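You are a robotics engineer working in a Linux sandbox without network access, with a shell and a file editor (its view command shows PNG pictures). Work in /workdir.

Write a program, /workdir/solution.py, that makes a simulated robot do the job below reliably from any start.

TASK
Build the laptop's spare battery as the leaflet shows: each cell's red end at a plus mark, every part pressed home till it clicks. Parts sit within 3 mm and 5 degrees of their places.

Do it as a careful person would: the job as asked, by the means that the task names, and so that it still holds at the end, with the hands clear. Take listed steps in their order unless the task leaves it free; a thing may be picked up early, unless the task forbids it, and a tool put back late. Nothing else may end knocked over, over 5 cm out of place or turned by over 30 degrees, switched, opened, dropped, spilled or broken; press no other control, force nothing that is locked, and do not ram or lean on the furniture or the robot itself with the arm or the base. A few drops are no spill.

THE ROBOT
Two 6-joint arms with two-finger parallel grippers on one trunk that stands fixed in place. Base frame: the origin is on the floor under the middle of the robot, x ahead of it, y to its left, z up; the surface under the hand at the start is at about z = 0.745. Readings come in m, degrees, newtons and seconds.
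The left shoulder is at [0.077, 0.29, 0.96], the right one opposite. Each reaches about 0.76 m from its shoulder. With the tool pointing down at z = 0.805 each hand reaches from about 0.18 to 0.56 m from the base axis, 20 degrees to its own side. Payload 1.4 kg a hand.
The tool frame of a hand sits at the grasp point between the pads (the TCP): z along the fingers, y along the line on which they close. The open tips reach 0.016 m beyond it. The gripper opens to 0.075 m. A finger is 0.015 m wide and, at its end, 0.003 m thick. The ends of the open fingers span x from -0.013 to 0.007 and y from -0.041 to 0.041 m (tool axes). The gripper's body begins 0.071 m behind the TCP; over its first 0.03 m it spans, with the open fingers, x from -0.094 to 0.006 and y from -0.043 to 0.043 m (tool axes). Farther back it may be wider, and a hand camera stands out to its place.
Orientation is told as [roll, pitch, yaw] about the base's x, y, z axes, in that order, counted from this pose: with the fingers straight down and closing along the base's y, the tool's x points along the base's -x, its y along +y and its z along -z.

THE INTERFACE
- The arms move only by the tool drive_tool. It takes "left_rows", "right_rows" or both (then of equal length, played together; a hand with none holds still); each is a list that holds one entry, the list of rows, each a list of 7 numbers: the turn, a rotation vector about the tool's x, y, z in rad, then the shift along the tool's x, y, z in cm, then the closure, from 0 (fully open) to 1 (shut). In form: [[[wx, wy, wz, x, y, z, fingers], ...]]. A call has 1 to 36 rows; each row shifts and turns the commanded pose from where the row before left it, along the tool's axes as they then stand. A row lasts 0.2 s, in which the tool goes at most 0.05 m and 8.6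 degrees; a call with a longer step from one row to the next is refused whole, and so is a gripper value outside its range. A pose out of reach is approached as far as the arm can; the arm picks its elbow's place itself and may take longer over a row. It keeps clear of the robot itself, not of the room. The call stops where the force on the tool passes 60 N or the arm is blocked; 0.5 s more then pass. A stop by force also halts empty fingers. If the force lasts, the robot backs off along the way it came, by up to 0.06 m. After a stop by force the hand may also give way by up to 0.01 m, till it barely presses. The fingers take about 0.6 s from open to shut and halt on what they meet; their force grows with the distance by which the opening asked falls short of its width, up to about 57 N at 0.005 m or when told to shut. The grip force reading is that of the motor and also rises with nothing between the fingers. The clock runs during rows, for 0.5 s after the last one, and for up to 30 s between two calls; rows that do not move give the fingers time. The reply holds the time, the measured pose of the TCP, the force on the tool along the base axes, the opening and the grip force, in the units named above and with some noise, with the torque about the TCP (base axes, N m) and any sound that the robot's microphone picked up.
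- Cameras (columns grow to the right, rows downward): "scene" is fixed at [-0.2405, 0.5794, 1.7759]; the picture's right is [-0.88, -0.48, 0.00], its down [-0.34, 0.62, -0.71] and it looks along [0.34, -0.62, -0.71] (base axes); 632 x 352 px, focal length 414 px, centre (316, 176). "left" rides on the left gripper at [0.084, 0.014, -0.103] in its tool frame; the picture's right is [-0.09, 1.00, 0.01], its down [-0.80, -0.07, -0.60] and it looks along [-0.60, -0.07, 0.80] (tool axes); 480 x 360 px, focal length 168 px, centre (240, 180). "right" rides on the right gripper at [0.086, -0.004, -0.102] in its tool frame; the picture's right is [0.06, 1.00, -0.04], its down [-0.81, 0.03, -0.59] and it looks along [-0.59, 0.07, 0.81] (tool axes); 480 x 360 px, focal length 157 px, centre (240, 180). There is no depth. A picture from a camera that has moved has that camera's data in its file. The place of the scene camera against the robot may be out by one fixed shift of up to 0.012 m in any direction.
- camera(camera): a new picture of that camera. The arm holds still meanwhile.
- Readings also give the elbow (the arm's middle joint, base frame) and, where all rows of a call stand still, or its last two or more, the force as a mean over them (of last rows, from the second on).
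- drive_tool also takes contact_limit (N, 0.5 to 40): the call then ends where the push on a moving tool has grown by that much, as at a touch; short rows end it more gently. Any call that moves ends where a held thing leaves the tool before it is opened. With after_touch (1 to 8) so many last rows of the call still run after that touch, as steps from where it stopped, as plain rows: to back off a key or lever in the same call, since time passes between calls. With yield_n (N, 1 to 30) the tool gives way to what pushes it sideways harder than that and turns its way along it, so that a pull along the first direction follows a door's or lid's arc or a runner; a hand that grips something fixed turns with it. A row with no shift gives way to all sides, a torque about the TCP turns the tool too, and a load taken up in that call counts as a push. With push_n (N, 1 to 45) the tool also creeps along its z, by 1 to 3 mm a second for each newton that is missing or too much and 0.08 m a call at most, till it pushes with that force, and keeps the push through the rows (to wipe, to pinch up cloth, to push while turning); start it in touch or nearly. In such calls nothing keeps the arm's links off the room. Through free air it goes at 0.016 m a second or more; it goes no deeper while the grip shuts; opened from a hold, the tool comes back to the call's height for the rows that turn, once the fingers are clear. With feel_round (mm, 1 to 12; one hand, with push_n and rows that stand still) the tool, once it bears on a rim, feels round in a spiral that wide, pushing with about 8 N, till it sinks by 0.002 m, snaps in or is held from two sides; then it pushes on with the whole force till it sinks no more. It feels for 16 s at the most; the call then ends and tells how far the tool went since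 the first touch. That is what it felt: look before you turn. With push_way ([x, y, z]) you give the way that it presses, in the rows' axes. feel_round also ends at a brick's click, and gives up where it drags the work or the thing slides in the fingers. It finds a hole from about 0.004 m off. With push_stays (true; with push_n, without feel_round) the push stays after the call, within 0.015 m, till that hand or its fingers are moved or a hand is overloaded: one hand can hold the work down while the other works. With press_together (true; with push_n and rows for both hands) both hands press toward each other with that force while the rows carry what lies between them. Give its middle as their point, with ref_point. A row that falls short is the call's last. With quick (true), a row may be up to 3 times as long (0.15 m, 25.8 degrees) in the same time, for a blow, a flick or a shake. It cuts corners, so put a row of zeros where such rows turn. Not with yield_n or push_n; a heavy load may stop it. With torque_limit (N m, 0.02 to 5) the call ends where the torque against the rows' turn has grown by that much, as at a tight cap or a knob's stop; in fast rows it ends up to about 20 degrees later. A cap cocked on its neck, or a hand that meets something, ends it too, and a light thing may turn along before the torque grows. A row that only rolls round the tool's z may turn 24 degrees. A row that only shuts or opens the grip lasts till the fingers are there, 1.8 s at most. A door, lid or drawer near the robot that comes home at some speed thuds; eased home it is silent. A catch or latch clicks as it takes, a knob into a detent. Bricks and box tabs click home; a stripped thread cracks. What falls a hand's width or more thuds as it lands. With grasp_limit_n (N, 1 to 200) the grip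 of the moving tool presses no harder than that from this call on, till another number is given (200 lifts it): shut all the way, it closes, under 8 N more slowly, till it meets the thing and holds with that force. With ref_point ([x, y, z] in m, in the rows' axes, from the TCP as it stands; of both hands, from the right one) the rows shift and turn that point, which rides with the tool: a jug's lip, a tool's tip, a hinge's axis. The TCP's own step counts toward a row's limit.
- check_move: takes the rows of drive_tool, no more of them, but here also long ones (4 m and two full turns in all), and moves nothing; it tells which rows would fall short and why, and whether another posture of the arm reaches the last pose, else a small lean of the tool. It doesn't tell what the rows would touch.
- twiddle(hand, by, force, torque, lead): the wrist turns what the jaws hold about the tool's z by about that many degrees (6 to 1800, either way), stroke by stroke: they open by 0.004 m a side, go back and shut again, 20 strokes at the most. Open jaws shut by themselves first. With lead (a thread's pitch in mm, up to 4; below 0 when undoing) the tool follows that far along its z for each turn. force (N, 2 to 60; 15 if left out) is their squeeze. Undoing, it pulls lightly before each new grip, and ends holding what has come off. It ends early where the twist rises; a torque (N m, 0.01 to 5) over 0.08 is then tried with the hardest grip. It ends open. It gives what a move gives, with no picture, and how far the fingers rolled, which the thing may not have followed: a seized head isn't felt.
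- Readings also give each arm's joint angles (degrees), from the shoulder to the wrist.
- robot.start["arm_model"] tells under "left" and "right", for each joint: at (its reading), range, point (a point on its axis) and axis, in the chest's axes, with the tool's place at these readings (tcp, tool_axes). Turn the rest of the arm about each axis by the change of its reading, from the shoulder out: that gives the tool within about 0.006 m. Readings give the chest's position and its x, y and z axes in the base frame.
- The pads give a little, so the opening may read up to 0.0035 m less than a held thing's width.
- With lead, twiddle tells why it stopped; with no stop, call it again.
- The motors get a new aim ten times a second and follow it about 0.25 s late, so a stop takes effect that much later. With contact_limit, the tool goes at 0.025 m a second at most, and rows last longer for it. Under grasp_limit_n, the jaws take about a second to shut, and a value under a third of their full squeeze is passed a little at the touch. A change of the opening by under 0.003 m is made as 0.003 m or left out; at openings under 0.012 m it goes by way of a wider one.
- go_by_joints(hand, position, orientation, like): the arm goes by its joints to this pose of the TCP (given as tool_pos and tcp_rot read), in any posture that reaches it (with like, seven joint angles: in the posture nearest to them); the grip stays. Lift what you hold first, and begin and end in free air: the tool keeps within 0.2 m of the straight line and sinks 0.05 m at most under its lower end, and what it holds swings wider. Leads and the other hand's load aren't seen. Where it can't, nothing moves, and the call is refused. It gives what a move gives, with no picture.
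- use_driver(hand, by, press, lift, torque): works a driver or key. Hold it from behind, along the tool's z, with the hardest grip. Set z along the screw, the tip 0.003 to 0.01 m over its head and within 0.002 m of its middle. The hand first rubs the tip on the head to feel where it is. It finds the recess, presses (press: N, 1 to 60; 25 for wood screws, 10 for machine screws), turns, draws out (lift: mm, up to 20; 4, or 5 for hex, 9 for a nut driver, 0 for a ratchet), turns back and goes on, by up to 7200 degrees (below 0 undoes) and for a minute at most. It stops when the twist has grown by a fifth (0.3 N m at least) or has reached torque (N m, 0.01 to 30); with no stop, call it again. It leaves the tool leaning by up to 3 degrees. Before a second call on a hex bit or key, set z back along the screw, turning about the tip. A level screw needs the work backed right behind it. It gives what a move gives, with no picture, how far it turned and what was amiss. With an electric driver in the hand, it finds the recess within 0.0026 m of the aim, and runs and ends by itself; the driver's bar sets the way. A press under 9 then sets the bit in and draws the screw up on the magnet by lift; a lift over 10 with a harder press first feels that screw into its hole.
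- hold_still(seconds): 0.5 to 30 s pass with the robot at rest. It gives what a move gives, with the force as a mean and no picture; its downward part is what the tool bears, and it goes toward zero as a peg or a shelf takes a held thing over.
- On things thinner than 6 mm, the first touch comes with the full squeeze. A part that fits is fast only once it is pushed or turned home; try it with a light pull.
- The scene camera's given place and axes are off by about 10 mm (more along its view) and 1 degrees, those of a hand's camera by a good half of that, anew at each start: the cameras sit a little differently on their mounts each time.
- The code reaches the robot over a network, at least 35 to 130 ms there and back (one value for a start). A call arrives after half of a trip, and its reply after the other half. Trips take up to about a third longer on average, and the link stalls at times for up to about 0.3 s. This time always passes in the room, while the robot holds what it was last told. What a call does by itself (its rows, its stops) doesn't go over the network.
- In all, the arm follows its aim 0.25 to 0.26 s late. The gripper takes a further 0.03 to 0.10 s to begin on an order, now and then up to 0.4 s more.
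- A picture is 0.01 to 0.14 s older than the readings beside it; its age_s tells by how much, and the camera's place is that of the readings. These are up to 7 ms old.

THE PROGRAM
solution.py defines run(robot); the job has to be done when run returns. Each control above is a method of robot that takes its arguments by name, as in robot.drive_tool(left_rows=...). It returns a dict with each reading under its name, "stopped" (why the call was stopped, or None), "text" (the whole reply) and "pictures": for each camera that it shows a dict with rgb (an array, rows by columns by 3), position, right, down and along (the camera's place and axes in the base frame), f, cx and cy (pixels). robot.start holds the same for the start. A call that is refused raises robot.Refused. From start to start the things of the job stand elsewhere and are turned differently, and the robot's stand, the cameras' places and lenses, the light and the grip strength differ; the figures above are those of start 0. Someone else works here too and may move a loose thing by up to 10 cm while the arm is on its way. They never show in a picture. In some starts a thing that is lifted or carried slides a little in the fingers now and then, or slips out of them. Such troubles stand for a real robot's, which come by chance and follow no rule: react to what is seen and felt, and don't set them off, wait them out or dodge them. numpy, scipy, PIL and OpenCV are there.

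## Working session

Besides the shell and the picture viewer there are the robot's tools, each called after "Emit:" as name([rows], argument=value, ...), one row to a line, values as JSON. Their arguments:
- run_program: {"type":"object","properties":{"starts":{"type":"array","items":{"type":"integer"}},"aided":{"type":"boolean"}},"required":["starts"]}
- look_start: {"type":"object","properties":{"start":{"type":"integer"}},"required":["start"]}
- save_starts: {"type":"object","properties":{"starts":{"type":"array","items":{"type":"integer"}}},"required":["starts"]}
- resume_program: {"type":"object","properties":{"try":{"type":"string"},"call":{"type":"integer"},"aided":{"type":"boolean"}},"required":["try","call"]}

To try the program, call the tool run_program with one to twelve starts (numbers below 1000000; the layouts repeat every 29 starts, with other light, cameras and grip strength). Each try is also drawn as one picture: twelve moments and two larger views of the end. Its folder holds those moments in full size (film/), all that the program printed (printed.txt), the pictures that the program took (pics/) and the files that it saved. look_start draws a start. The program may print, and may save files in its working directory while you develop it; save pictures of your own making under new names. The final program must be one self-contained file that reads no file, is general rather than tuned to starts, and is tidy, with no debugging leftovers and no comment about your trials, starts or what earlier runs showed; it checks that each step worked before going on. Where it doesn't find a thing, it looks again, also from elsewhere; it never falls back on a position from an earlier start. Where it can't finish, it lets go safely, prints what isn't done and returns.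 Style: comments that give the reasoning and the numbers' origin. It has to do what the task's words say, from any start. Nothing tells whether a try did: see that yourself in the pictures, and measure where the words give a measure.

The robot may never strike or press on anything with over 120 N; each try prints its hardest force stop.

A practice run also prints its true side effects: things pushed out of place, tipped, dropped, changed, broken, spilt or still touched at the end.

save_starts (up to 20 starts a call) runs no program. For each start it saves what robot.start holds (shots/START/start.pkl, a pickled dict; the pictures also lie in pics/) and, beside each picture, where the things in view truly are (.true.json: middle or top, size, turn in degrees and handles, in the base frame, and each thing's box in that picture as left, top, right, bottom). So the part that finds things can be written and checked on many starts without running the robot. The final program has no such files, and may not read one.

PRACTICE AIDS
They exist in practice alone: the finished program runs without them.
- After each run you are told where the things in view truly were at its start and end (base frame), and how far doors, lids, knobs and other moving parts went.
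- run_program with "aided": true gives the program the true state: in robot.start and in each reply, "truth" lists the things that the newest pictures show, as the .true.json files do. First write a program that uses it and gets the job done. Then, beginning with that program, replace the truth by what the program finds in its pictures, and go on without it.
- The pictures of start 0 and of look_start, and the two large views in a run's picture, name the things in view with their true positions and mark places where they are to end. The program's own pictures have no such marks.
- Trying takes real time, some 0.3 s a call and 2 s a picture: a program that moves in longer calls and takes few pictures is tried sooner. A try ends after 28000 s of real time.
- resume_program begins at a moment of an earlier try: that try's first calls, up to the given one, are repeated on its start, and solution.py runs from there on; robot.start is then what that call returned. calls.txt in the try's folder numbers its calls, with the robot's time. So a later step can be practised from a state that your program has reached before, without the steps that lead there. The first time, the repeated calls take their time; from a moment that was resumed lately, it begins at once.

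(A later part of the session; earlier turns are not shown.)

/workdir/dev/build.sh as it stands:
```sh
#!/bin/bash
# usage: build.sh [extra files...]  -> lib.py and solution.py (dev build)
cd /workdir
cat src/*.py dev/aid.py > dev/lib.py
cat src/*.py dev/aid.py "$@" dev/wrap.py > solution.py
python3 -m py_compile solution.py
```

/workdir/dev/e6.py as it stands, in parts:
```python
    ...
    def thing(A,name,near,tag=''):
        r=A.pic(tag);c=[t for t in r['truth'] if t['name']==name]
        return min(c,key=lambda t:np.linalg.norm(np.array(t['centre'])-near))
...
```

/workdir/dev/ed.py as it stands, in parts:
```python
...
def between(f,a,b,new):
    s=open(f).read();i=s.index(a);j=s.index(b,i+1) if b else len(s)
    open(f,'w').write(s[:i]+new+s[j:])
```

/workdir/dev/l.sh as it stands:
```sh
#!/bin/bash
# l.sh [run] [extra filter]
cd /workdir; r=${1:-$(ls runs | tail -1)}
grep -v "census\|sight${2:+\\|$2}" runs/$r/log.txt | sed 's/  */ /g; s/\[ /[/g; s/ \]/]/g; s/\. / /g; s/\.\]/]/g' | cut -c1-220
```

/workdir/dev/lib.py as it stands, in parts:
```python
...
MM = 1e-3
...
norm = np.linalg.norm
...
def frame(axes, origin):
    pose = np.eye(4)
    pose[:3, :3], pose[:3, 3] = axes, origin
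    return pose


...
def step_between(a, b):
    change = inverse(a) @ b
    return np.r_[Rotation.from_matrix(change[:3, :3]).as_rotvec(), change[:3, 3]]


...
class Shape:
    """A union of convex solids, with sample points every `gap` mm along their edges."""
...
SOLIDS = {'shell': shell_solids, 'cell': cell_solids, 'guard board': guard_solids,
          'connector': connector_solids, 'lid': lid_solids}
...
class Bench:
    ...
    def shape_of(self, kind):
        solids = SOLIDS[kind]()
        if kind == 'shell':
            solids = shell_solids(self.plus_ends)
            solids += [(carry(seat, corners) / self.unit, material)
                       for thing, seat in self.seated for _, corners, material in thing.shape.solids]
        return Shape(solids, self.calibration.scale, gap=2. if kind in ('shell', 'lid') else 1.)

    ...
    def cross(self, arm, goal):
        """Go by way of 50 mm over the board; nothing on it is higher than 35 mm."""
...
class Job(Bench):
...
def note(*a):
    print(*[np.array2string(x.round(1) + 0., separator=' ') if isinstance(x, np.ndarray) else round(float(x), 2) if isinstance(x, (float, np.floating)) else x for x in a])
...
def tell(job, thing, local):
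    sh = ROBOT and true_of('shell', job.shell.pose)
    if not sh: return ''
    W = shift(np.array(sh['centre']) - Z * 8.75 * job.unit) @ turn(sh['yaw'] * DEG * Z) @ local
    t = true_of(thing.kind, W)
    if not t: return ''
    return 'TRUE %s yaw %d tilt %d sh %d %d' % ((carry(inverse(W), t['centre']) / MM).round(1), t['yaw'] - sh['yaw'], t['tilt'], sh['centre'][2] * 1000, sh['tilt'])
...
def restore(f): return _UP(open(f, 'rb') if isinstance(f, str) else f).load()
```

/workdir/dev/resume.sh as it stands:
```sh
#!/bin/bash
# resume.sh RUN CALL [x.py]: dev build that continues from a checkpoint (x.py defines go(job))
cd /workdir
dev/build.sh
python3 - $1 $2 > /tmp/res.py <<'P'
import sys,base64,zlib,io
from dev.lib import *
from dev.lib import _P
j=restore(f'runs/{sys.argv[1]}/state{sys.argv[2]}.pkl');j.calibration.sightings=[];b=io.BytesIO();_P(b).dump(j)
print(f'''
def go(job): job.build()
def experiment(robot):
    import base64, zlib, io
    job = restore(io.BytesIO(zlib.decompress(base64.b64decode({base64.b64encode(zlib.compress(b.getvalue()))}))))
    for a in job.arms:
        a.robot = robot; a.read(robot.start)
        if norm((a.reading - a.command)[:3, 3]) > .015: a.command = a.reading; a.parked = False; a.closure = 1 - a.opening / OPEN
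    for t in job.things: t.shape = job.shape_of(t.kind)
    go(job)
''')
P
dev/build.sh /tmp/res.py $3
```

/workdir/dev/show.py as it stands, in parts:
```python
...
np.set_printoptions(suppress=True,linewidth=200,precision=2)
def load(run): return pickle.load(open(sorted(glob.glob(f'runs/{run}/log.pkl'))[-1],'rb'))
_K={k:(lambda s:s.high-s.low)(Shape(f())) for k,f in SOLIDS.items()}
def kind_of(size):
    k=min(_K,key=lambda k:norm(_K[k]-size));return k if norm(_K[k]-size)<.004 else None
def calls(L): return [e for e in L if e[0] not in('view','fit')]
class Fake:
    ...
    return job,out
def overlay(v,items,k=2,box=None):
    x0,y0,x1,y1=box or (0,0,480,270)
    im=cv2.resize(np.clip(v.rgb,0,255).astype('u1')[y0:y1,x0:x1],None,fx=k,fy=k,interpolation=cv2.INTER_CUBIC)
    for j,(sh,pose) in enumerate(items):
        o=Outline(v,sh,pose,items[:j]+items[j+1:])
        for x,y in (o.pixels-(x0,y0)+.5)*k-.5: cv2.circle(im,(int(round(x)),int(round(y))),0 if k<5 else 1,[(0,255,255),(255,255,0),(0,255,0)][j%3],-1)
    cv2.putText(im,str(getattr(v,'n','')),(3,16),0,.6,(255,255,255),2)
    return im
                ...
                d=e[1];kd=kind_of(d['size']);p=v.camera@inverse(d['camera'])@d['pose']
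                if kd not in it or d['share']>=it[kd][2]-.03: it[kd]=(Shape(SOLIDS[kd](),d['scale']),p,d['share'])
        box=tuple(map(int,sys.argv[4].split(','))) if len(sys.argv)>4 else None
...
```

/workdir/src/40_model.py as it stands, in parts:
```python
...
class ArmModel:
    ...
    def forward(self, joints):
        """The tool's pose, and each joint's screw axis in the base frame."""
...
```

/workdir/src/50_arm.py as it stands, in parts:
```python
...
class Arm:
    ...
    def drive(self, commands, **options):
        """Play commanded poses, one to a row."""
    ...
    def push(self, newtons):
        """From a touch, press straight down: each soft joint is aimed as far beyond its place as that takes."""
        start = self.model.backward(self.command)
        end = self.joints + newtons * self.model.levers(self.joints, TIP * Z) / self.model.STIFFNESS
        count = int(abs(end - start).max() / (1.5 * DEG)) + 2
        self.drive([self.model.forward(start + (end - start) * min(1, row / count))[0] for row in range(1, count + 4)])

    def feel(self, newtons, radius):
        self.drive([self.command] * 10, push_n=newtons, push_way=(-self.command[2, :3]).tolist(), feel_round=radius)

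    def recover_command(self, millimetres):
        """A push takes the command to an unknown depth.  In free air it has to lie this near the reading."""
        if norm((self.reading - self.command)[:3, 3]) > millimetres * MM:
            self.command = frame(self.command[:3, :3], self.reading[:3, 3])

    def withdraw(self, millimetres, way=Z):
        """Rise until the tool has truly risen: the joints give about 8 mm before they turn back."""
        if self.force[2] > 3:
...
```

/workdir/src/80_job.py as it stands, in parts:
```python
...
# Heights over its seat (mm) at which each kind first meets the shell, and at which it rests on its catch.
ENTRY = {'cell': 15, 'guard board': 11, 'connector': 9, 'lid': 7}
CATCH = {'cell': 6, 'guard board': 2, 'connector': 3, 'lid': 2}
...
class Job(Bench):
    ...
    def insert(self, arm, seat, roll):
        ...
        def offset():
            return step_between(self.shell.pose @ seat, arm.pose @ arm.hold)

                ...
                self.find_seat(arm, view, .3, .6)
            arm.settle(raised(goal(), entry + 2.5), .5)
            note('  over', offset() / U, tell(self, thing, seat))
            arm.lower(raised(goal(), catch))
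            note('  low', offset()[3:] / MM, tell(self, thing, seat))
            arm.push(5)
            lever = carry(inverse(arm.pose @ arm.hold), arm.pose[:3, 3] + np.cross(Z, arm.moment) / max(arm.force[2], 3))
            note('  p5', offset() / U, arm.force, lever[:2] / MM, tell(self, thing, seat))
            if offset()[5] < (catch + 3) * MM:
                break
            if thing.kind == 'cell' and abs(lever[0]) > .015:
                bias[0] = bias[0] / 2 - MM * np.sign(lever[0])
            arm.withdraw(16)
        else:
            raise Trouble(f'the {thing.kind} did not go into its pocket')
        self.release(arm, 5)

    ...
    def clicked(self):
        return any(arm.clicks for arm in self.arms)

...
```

```bash
cd /workdir && dev/l.sh | grep "watch\|held" | sed -n 12,34p; python3 -m dev.show 023_start1 69-125 5 190,110,290,200
```

```text
 watch 70 guard board 0.79 0.72 [-0.4 0 0.7 0.1 0.3 0.1]
 watch 73 guard board 0.83 0.74 [-0.1 0.1 -0.1 0.3 0 0.1]
 held 81 0.91 0.92 False [-0.1 1.1 0 -0.4 0.2 -0.1] [-0.1 2.9 -0.1 -1 0.1 -0.6]
 held 84 0.77 0.93 True [0.1 -0.7 0 -0.2 0.1 0] [0.1 -4.3 0.2 -0.7 0 -0.6]
 watch 84 shell 0.7 0.46 [-0.2 0.2 0.1 1.4 -0.3 -0.2]
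 held 87 0.89 0.88 False [0 -0.2 0.1 -0.2 -0.1 -0.1] [0 -0.3 0.2 -0.3 -0.2 -0.3]
 watch 87 shell 0.72 0.42 [0 -0.1 0 -0.3 0.5 0.3]
 watch 106 shell 0.8 0.92 [-0.1 -0.5 0 -1.2 -0.3 -1.2]
 watch 106 guard board 0.57 0.14 [-0.1 -1.3 -1.8 -0.6 -0.4 0.7]
 watch 120 shell 0.8 0.92 [0.1 0 0 -0.6 0.3 0.9]
 watch 120 guard board 0.61 0.1 [0.1 -5.1 -1.4 -0.4 0.6 1.2]
 watch 136 shell 0.82 0.91 [0.1 0.1 -0.1 -0.1 -0.8 -0.2]
 watch 136 guard board 0.75 0.27 [1.1 -8.9 1.3 0 -0.8 0.3]
 watch 139 guard board 0.8 0.43 [0 -2.4 0.7 0.4 -0.1 0.3]
 watch 142 guard board 0.85 0.42 [0 -1.2 0.1 0.4 0.6 0.1]
 held 149 0.69 0.82 True [0 -1.6 -0.1 -0.3 0.6 -0.2] [0.1 -5 -0.1 -1 0.5 -1.2]
 held 152 0.9 0.92 False [-0.1 -0.5 0.1 -1 -0.1 -0.6] [0 -1.2 0.1 -1.8 -0.3 -1.1]
 watch 152 shell 0.69 0.72 [-0.1 0.2 0 1 0.2 0.3]
 held 155 0.85 0.9 False [-0.1 -0.2 0.1 -0.7 -0.1 -0.4] [-0.1 -0.9 0.1 -1.6 -0.2 -1.1]
 watch 155 shell 0.69 0.17 [0 0 0 0.6 -0.3 -0.4]
 watch 178 shell 0.74 0.86 [0.1 -0.8 -0.2 1.2 0.1 2.4]
 watch 178 guard board 0.78 0.24 [-1.4 -1 -1.9 -0.3 0.3 0.6]
 watch 194 shell 0.81 0.89 [0.1 0.1 0.2 -0.8 -0.5 -0.1]Traceback (most recent call last):
  File "<frozen runpy>", line 203, in _run_module_as_main
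  File "<frozen runpy>", line 88, in _run_code
  File "/workdir/dev/show.py", line 30, in <module>
    L=load(sys.argv[1]);job,V=views(L);k=float(sys.argv[3]) if len(sys.argv)>3 else 1
                              ~~~~~^^^
  File "/workdir/dev/show.py", line 15, in views
    job=job or Job(Fake(L[0][2]));C=calls(L);out={}
               ~~~^^^^^^^^^^^^^^^
  File "/workdir/dev/lib.py", line 874, in __init__
    self.arms = Arm(robot, 'left'), Arm(robot, 'right')
                                    ~~~^^^^^^^^^^^^^^^^
  File "/workdir/dev/lib.py", line 587, in __init__
    self.model = ArmModel(self.sign, inverse(self.command) @ self.told_camera(robot.start['pictures'][side]))
                                                                              ~~~~~~~~~~~~~~~~~~~~~~~^^^^^^
KeyError: 'right'
```

View /workdir/v/a.png

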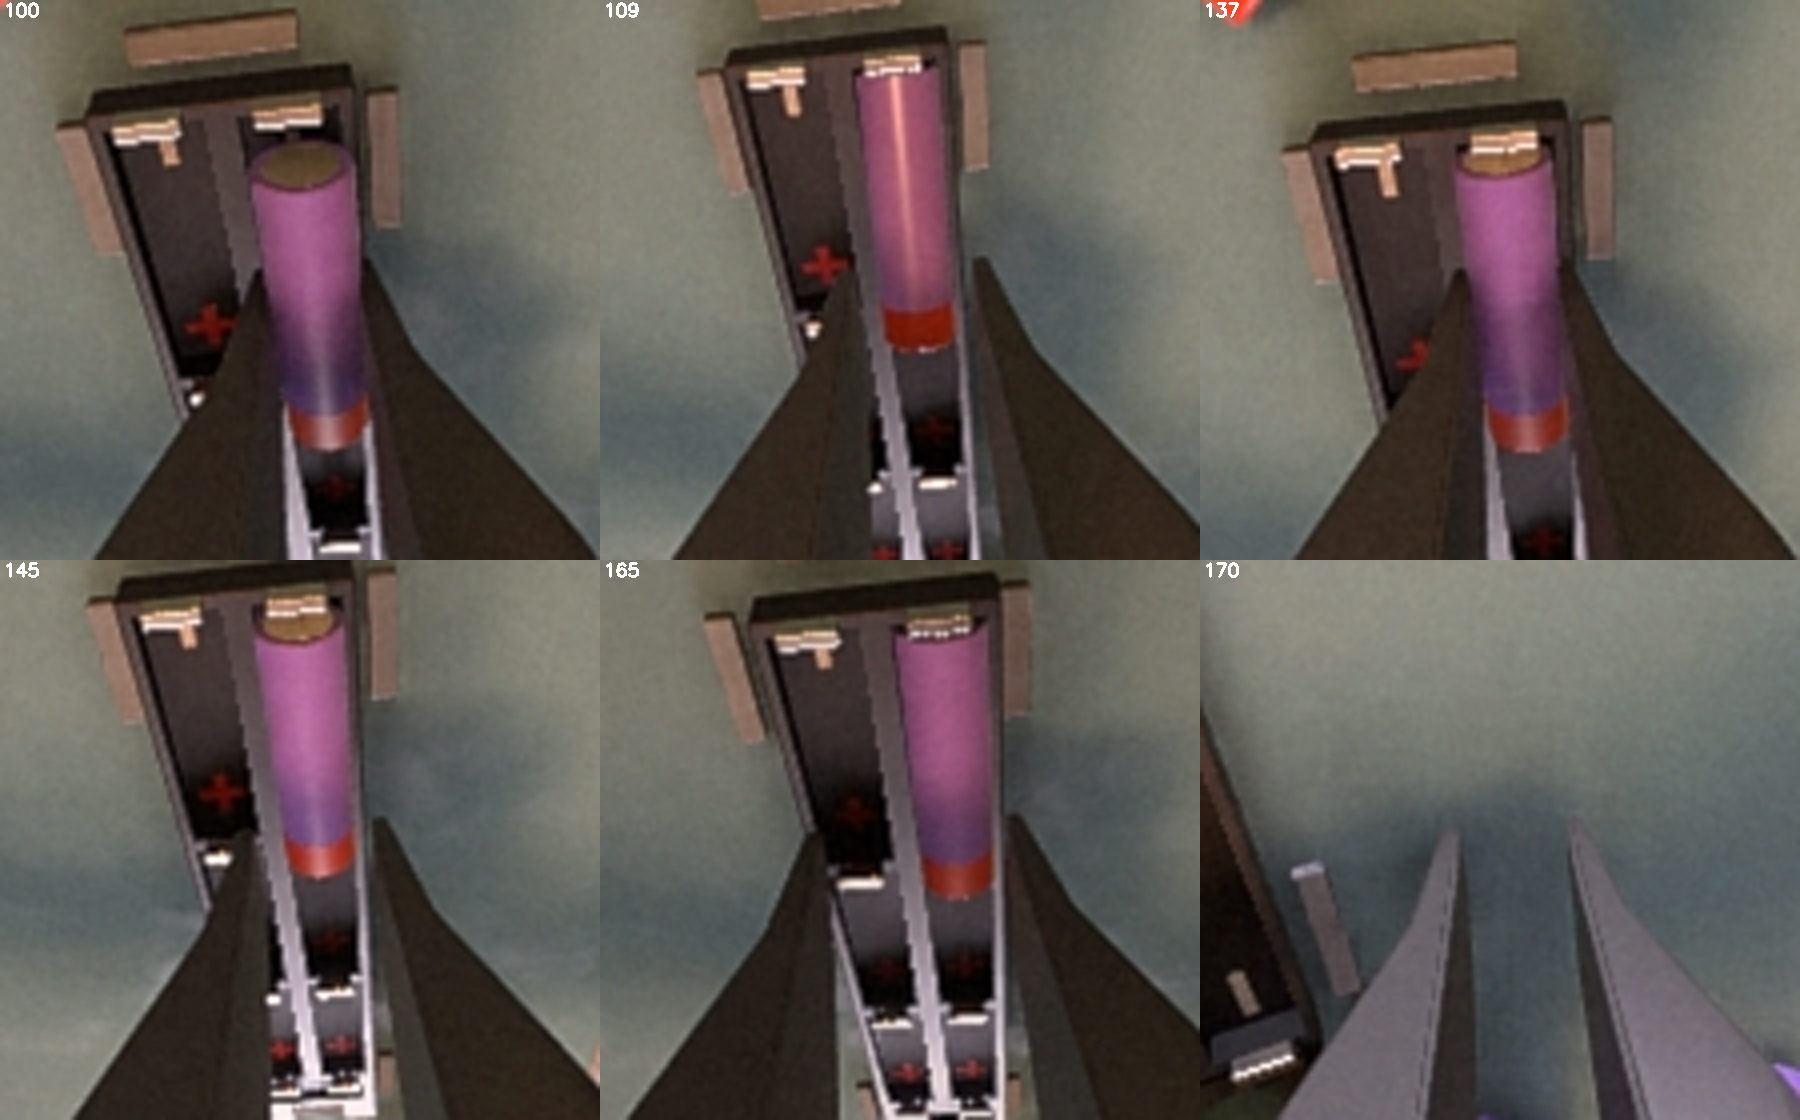

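```bash
cd /workdir && python3 - <<'P'
from dev.ed import *
sub('dev/show.py',"def load(run): return pickle.load(open(sorted(glob.glob(f'runs/{run}/log.pkl'))[-1],'rb'))","""def load(run):
    global RUN;RUN=run
    return pickle.load(open(sorted(glob.glob(f'runs/{run}/log.pkl'))[-1],'rb'))""",
"job=job or Job(Fake(L[0][2]));","job=job or (Job(Fake(L[0][2])) if len(L[0][2].get('pictures',()))==3 else restore(glob.glob(f'runs/{RUN}/state*.pkl')[0]));",
"    L=load(sys.argv[1]);job,V","    os.system('rm -f v/a.png');L=load(sys.argv[1]);job,V")
P
python3 -m dev.show 023_start1 73,81,84,87,106,155,178 5 195,115,285,205
```

```text
(no output)
```

View /workdir/v/a.png

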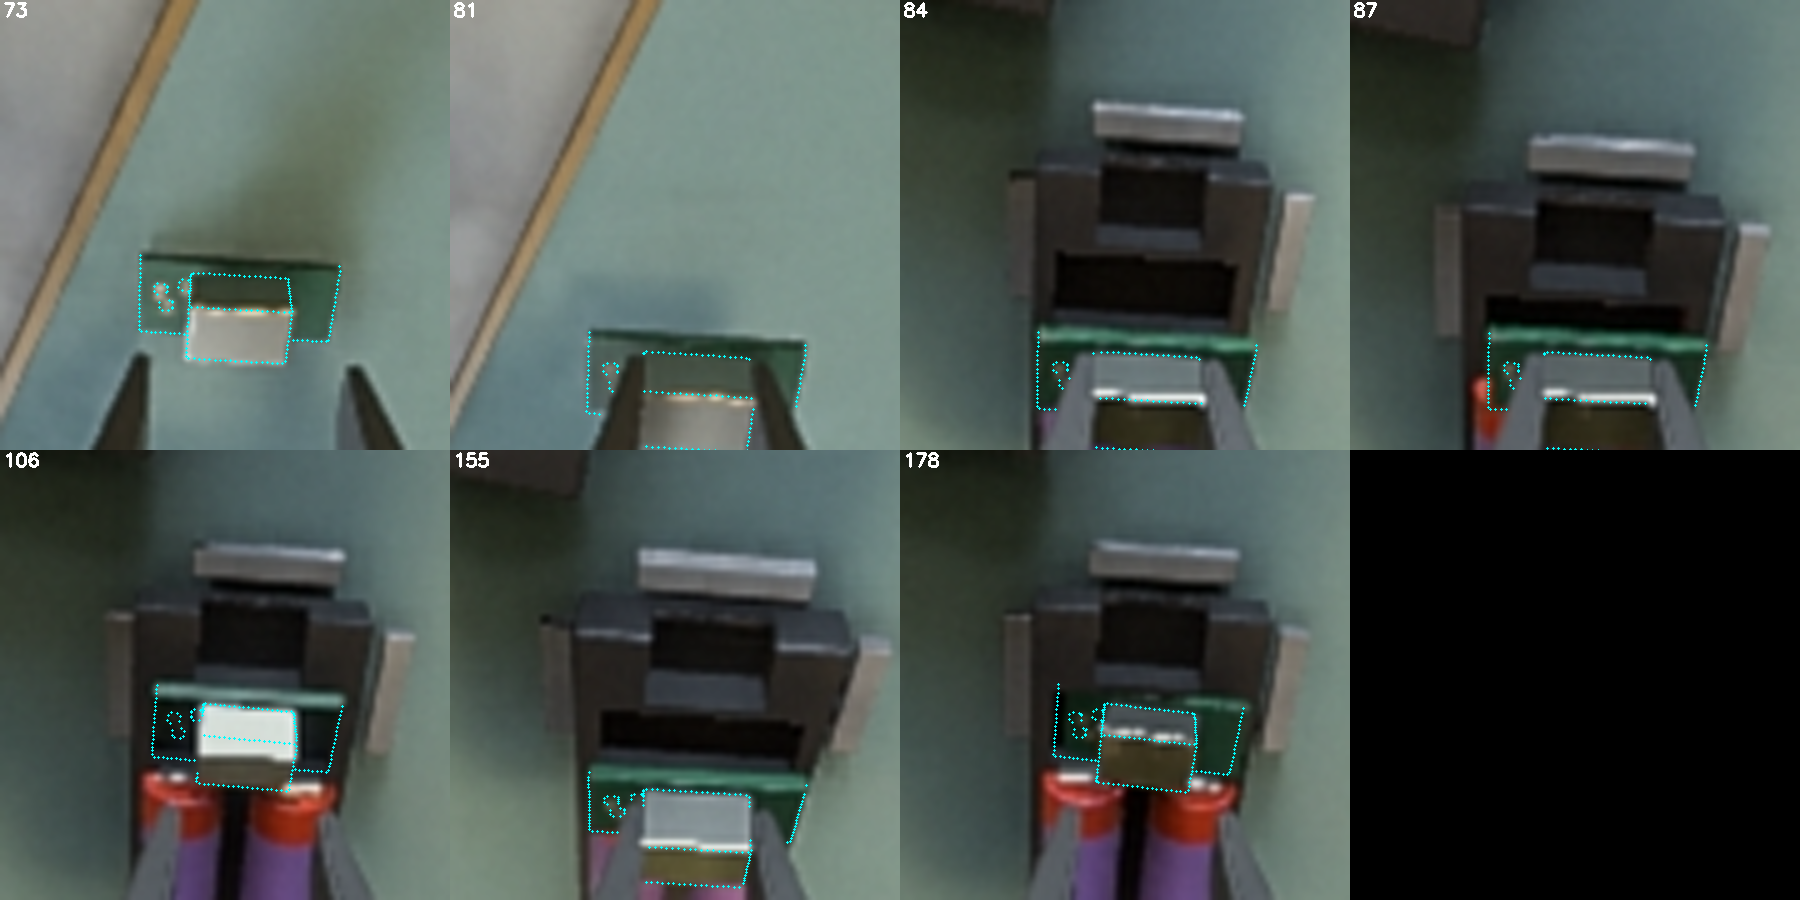

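```bash
cd /workdir && python3 - <<'P'
from dev.ed import *
sub('dev/show.py',"return k if norm(_K[k]-size)<.004 else None","return k if norm(_K[k]-size)<.004 else 'shell' if size[0]>.2 else None",
"it[kd]=(Shape(SOLIDS[kd](),d['scale']),p,d['share'])","it[kd]=(shape_at(kd,n,d['scale']),p,d['share'])",
"def overlay(","""def shape_at(kd,n,scale):
    S=[k for k in sorted(int(f.split('state')[1][:-4]) for f in glob.glob(f'runs/{RUN}/state*.pkl')) if k<=n]
    return restore(f'runs/{RUN}/state{S[-1]}.pkl').shape_of(kd) if S and kd=='shell' else Shape(SOLIDS[kd](),scale)
def overlay(""")
P
python3 -m dev.show 023_start1 84,87,155 6 190,125,290,260
```

```text
(no output)
```

View /workdir/v/a.png

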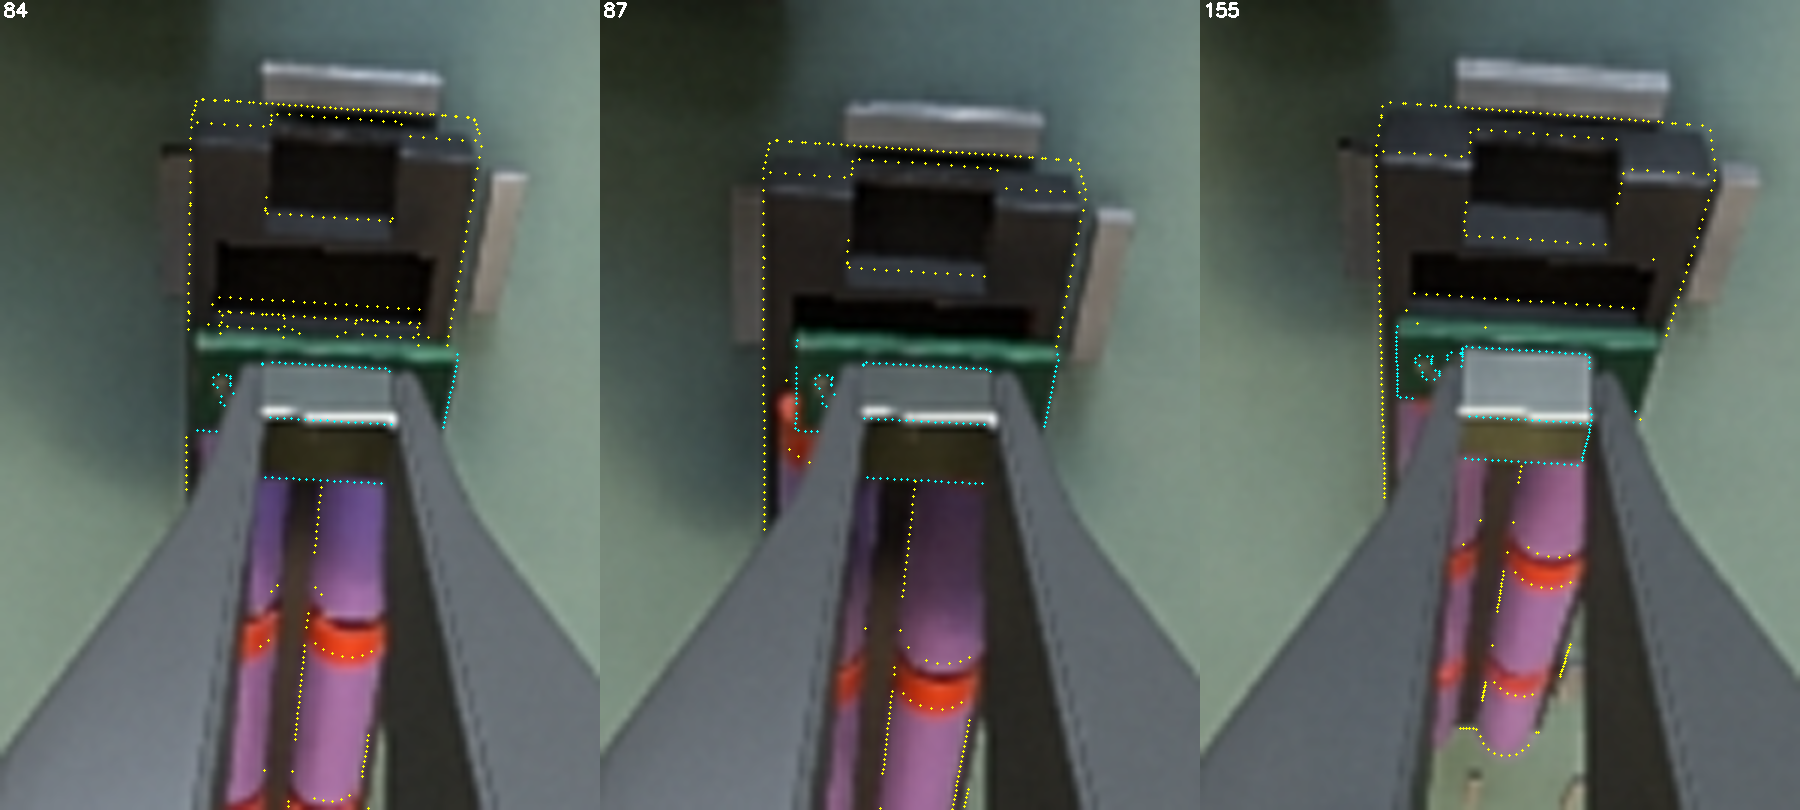

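```bash
cd /workdir && python3 - <<'P'
from dev.ed import *
sub('src/80_job.py',"""            if offset()[5] < (catch + 3) * MM:
                break
""","""            if thing.kind != 'cell':
                arm.feel(10, 4)
                note('  felt', offset() / U, arm.force, tell(self, thing, seat))
                arm.withdraw(0)
                for newtons in (5, 15, 25, 35):
                    if not self.clicked():
                        arm.push(newtons)
                        note('  p', newtons, offset() / U, arm.force, tell(self, thing, seat))
                if self.clicked():
                    break
            elif offset()[5] < (catch + 3) * MM:
                break
""","'guard board': 11,","'guard board': 9,")
between('src/50_arm.py','    def feel(','    def recover_command','''    def feel(self, newtons, radius):
        """Feel round for the way down.  That leaves the command at a depth which only the force tells."""
        self.drive([self.command] * 10, push_n=newtons, push_way=(-self.command[2, :3]).tolist(), feel_round=radius)
        self.drive([self.command] * 4)
        torques = self.model.forward(self.joints)[1].T @ np.r_[self.moment + np.cross(self.reading[:3, 3], self.force), self.force]
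        guess = self.model.forward(self.joints - torques / self.model.STIFFNESS)[0]
        note('  cmd', self.force, step_between(self.command, guess) / U, step_between(self.command, self.reading) / U)
        self.command = frame(self.command[:3, :3], guess[:3, 3])

''')
sub('src/80_job.py',"                arm.withdraw(0)\n","")
P
dev/resume.sh 023_start1 55
```

```text
(no output)
```

Emit:
resume_program(try="023_start1", call=483, aided=true)

```text
start 1: the program ran to its end; ended at 1345 s after 384 calls; force stops 0; side effects: bp guard is still touched; picture: runs/024_start1/film.png
truly, at the start (base frame, m): battery cell middle [0.375, 0.365, 0.758], turned 42.0 degrees; battery cell middle [0.419, 0.338, 0.758], turned 85.0 degrees; battery cell middle [0.535, 0.363, 0.758], turned 91.0 degrees; battery cell middle [0.381, 0.187, 0.758], turned -43.0 degrees; battery cell middle [0.452, 0.171, 0.758], turned -53.0 degrees; battery cell middle [0.498, 0.258, 0.758], turned -5.0 degrees; guard board middle [0.306, -0.281, 0.757], turned 109.0 degrees; battery connector middle [0.414, -0.219, 0.756], turned -144.0 degrees; battery lid middle [0.499, -0.262, 0.758], turned 78.0 degrees; water bottle middle [0.039, 0.697, 0.951], turned 43.0 degrees; lid middle [0.039, 0.697, 1.054], turned 43.0 degrees; teal battery work board middle [0.446, 0.007, 0.746], turned -94.0 degrees; battery shell middle [0.485, 0.005, 0.758], turned -94.0 degrees
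truly, at the end (base frame, m): battery cell middle [0.485, 0.092, 0.761], turned -92.0 degrees; battery cell middle [0.505, 0.026, 0.761], turned -93.0 degrees; battery cell middle [0.509, 0.091, 0.761], turned -94.0 degrees; battery cell middle [0.502, -0.038, 0.761], turned -93.0 degrees; battery cell middle [0.478, -0.037, 0.761], turned -94.0 degrees; battery cell middle [0.482, 0.028, 0.761], turned -93.0 degrees; guard board middle [0.482, -0.085, 0.784], turned -95.0 degrees; battery connector middle [0.422, -0.217, 0.756], turned -140.0 degrees; battery lid middle [0.507, -0.26, 0.758], turned 78.0 degrees; battery shell middle [0.492, 0.009, 0.758], turned -93.0 degrees; teal battery work board middle [0.452, 0.009, 0.746], turned -93.0 degrees; battery leaflet middle [0.783, -0.101, 0.872], turned -111.0 degrees; lid middle [0.039, 0.697, 1.054], turned 43.0 degrees; water bottle middle [0.039, 0.697, 0.951], turned 43.0 degrees
ution.py", line 1458, in install
    if self.advance(kind, seat):
       ~~~~~~~~~~~~^^^^^^^^^^^^
  File "solution.py", line 1445, in advance
    self.insert(grip.arm, seat, last_roll)
    ~~~~~~~~~~~^^^^^^^^^^^^^^^^^^^^^^^^^^^
  File "solution.py", line 1359, in insert
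    raise Trouble(f'the {thing.kind} did not go into its pocket')
<run_path>.Trouble: the guard board did not go into its pocket
```

```bash
cd /workdir && dev/l.sh "" " watch\| held\|  z " | head -70
```

```text
===== guard board call 0 t 671
 identify 5 guard board [16.3 8.7 8.7 7.3] [0 0 1] [295.5 -284.9 757.7]
 identify 10 guard board [33.4 15.8 13.1 12.4] [0 0 1] [295.9 -284.6 758.6]
PLAN guard board 3.6 3.54 right [0 -1 0] -2.66 0 0 False
 grip 17.6 18.25 [0.2 0 0.1 -0.3 -0.3 0]
 over [-0.1 0.2 -0.1 0 0.2 12.1] TRUE [3.9 1.5 14] yaw 0 tilt 1 sh 758 0
 low [0.3 1.2 3.7] TRUE [2.9 2.4 6] yaw 0 tilt 2 sh 758 0
 p5 [0.4 0.5 0 -0.1 0.7 3.8] [1.1 0.5 4.6] [6 -10.6] TRUE [2.9 2.4 6] yaw 0 tilt 2 sh 758 0
 [40] ['the right tool went since the first touch: [0.0003, 0.0, -0.0003]']
 cmd [0.9 0.4 10] [-3.1 0.5 -0.3 7.3 10.2 16.8] [2 -1 -0.7 -3.4 -10.4 -15.2]
 felt [0 0.6 0.7 -0.2 1 2.6] [0.9 0.4 10] TRUE [2.9 2.4 6] yaw 1 tilt 1 sh 758 0
 p 5 [-1.8 -0.5 0.4 -0.2 1.4 3.6] [-3.5 -0.6 2.5] TRUE [2.9 2.4 6] yaw 1 tilt 2 sh 758 0
 p 15 [-4.4 -1 0.5 -0.6 1.3 2.1] [-1.4 0.2 12.4] TRUE [2.9 2.4 7] yaw 1 tilt 4 sh 758 0
 p 25 [-6.6 -1.7 0.6 -1 1.3 0] [-2.1 0.5 20.8] TRUE [2.9 2.4 7] yaw 1 tilt 4 sh 758 0
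 p 35 [-9.5 -2.8 0.4 -0.2 -2.4 -9.6] [-1.3 0.6 29.2] TRUE [2.9 1.4 6] yaw 1 tilt 2 sh 757 0
 over [-0.1 0.1 0 1.2 -0.2 9.4] TRUE [3.9 -0.1 13] yaw 0 tilt 1 sh 758 0
 low [-0.1 0.6 0.9] TRUE [3.9 0.9 6] yaw 0 tilt 1 sh 758 0
 p5 [-0.1 0.1 0.1 6.7 -11.1 1.2] [0.9 0.1 2.5] [-3.7 -0.4] TRUE [10.4 -9.8 6] yaw 0 tilt 1 sh 758 0
 [69] ['the right tool went since the first touch: [0.0005, 0.0002, 0.0]']
 cmd [-1 -0.6 8.7] [0.6 -0.1 -1.3 6.2 7 8.4] [2.3 -0.7 -1.1 -0.1 1 -16.2]
 felt [-0.1 -0.4 0.6 7.7 -9.7 -0.1] [-1 -0.6 8.7] TRUE [10.4 -9.8 6] yaw 1 tilt 1 sh 758 0
 p 5 [0.6 -0.1 0.3 7.2 -10.1 0.4] [1.5 1.1 6.8] TRUE [10.4 -9.8 6] yaw 0 tilt 1 sh 758 0
 p 15 [1.1 0.5 0.3 6.4 -11.6 -1.6] [1.7 0 16.3] TRUE [10.4 -9.8 6] yaw 0 tilt 1 sh 758 0
 p 25 [0.7 0.6 0.3 7.4 -14.9 -5.4] [1.7 1.2 25.1] TRUE [10.4 -9.8 6] yaw 0 tilt 1 sh 758 0
 p 35 [0.6 0.8 0.4 8.6 -18.1 -12.4] [1.6 1.2 33.2] TRUE [10.5 -10.8 5] yaw 0 tilt 0 sh 758 0
 over [-0.1 0.2 0.2 -0.1 -0.3 7.7] TRUE [4.9 -0.1 12] yaw 0 tilt 2 sh 758 0
 low [0.2 0.9 0.6] TRUE [4.9 -0.1 6] yaw -1 tilt 2 sh 758 0
 p5 [0.8 0.4 -0.3 0.1 0.2 0.1] [1.1 1.4 6.8] [6.5 15.2] TRUE [4.9 -0.1 6] yaw -1 tilt 1 sh 758 0
 [95] ['the right tool went since the first touch: [0.0003, -0.0005, -0.0001]']
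 cmd [-0.8 -0.1 9] [1.5 0.1 0.2 2.1 -2 11.4] [3.6 -0.7 0.2 -6.7 -9.9 -14.7]
 felt [1.2 -0.5 -1.1 1.3 1 -1.1] [-0.8 -0.1 9] TRUE [5.9 -0 6] yaw -1 tilt 2 sh 758 0
 p 5 [2.1 -0.1 -0.9 0.5 0.4 0.1] [0.8 -0.4 7.1] TRUE [5.9 -0 6] yaw -1 tilt 2 sh 758 0
 p 15 [2.2 -0.1 -0.9 0.5 -1 -2.2] [2.7 1 16.6] TRUE [5.9 -0 6] yaw -1 tilt 2 sh 758 0
 p 25 [2.1 0 -1.1 1.7 -4.2 -6.3] [2.2 -0.1 25.2] TRUE [6 -1 6] yaw -2 tilt 2 sh 758 0
 p 35 [1.8 -0.1 -1.2 3.1 -8.2 -13.4] [2.4 0.7 32.6] TRUE [5.9 -0 5] yaw -2 tilt 1 sh 758 0
 over [-0.1 0 -0.2 1.3 0.1 9.1] TRUE [5.9 -0 13] yaw 0 tilt 3 sh 758 0
 low [-0.7 -0.1 0.8] TRUE [4.9 0.9 6] yaw 0 tilt 2 sh 758 0
 p5 [0.8 0.2 0.1 -0.9 -0.5 0.3] [1.5 0.5 6.8] [5.3 13.6] TRUE [4.9 0.9 6] yaw 0 tilt 1 sh 758 0
 [124] ['the right tool went since the first touch: [0.0005, 0.0002, -0.0004]']
 cmd [-0.3 0.4 8.6] [-0.6 1.4 1 7.1 8.9 12.8] [4.1 -0.6 0.2 -8 -10.3 -14.3]
 felt [1.5 -0.5 -0.7 -1.3 -0.3 -1.1] [-0.3 0.4 8.6] TRUE [5.9 1 6] yaw -1 tilt 2 sh 758 0
 p 5 [0.8 -1.4 -1 -1.6 0 0.3] [-1.2 0.2 2.8] TRUE [4.9 0.9 6] yaw -1 tilt 3 sh 758 0
 p 15 [-0.3 -2.2 -1.2 -2 -0.7 -2] [-0.9 -0.3 12.4] TRUE [4.9 0.9 6] yaw -2 tilt 4 sh 758 0
 p 25 [-1.1 -3.6 -1.1 -1.8 -2.6 -6.2] [0.3 0.2 22.8] TRUE [4.9 -0.1 5] yaw -2 tilt 5 sh 758 0
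 p 35 [-2 -5.3 -1.1 -0.1 -5.1 -13.7] [-0.1 -0.9 30.8] TRUE [4.9 -0.1 6] yaw -2 tilt 6 sh 757 0
 over [-0.1 0 -0.2 0 0 10.7] TRUE [8.9 0.1 15] yaw -1 tilt 0 sh 758 0
 low [0 1.4 3.6] TRUE [7.8 2.1 6] yaw 0 tilt 2 sh 758 0
 p5 [-0.7 -0.4 -0.2 -0.6 1.5 3.4] [-0.9 -1.7 5.2] [8.3 10.2] TRUE [7.8 2.1 6] yaw -1 tilt 1 sh 758 0
 [151] ['the right tool went since the first touch: [0.0004, 0.0001, -0.0002]']
 cmd [-1.8 -0.6 9.3] [-0.2 -0.2 0.5 -3.2 -4.9 13.2] [1.8 -0.3 0.8 -9.7 -11.2 -14.3]
 felt [-0.7 -0.9 -1.2 -0.6 2.1 2.4] [-1.8 -0.6 9.3] TRUE [7.8 2.1 6] yaw -2 tilt 1 sh 758 0
 p 5 [-0.8 -1 -1.1 -0.5 2 3.2] [1.1 0.1 5.7] TRUE [7.8 2.1 6] yaw -2 tilt 1 sh 758 0
 p 15 [-1.2 -1.1 -1.1 -0.4 1.1 0.9] [0.9 0.9 13.9] TRUE [7.8 2.1 6] yaw -2 tilt 1 sh 758 0
 p 25 [-1.6 -1.3 -1 0.4 -0.4 -2] [-1.3 -0.2 22.8] TRUE [7.8 2.1 6] yaw -1 tilt 0 sh 758 0
 p 35 [-2.4 -1.8 -1 2.4 -3.5 -9.9] [0.1 0.1 31.1] TRUE [7.8 2.1 6] yaw -1 tilt 0 sh 757 0
 over [0 -0.1 0.1 0 -0.3 8.6] TRUE [8.9 0.1 11] yaw -1 tilt 1 sh 758 0
 low [-0.6 0.3 2.2] TRUE [7.9 0.1 6] yaw -1 tilt 1 sh 758 0
 p5 [0 0.1 0.1 -0.6 -0.2 1.9] [-0.8 -0.6 3.8] [1.4 2.6] TRUE [7.9 0.1 6] yaw -1 tilt 1 sh 758 0
 [179] ['the right tool went since the first touch: [0.0003, -0.0002, 0.0]']
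 cmd [-1.2 -0.5 8.3] [-0.5 0.1 0.2 -0.3 -0.3 11] [2.1 -0.2 -0.1 -6.8 -9.5 -14.8]
 felt [-0.3 -0.8 -0.4 0.8 0.8 0.9] [-1.2 -0.5 8.3] TRUE [8.9 0.1 6] yaw -1 tilt 2 sh 758 0
 p 5 [-0.6 -1.1 -0.7 0.7 0.8 1.9] [-1.8 0.3 4.8] TRUE [7.9 0.1 6] yaw -1 tilt 2 sh 758 0
 p 15 [-1.2 -1.4 -0.7 0.6 0.5 -0.5] [-1 1.4 14.1] TRUE [7.9 1.1 6] yaw -1 tilt 2 sh 758 0
 p 25 [-2 -1.8 -0.7 1.3 -1.2 -3.6] [-0.9 1.1 23.4] TRUE [7.9 1.1 6] yaw -1 tilt 3 sh 758 0
 p 35 [-3 -2.5 -0.7 3 -4 -11.4] [-0.3 0.6 32.6] TRUE [7.9 1.1 6] yaw -1 tilt 3 sh 757 0
TROUBLE the guard board did not go into its pocket
PLAN guard board 3.48 3.36 right [0 -1 0] 0.0 0 0 False
 grip 18.0 18.25 [0.1 0.1 -0.2 -0.8 0.6 0.9]
 over [0 -0.4 -0.2 1.6 -0.3 3] TRUE [11 -0.8 9] yaw -1 tilt 1 sh 758 0
 low [-0.4 0.5 -1.3] TRUE [9.9 0.2 6] yaw -1 tilt 1 sh 758 0
```

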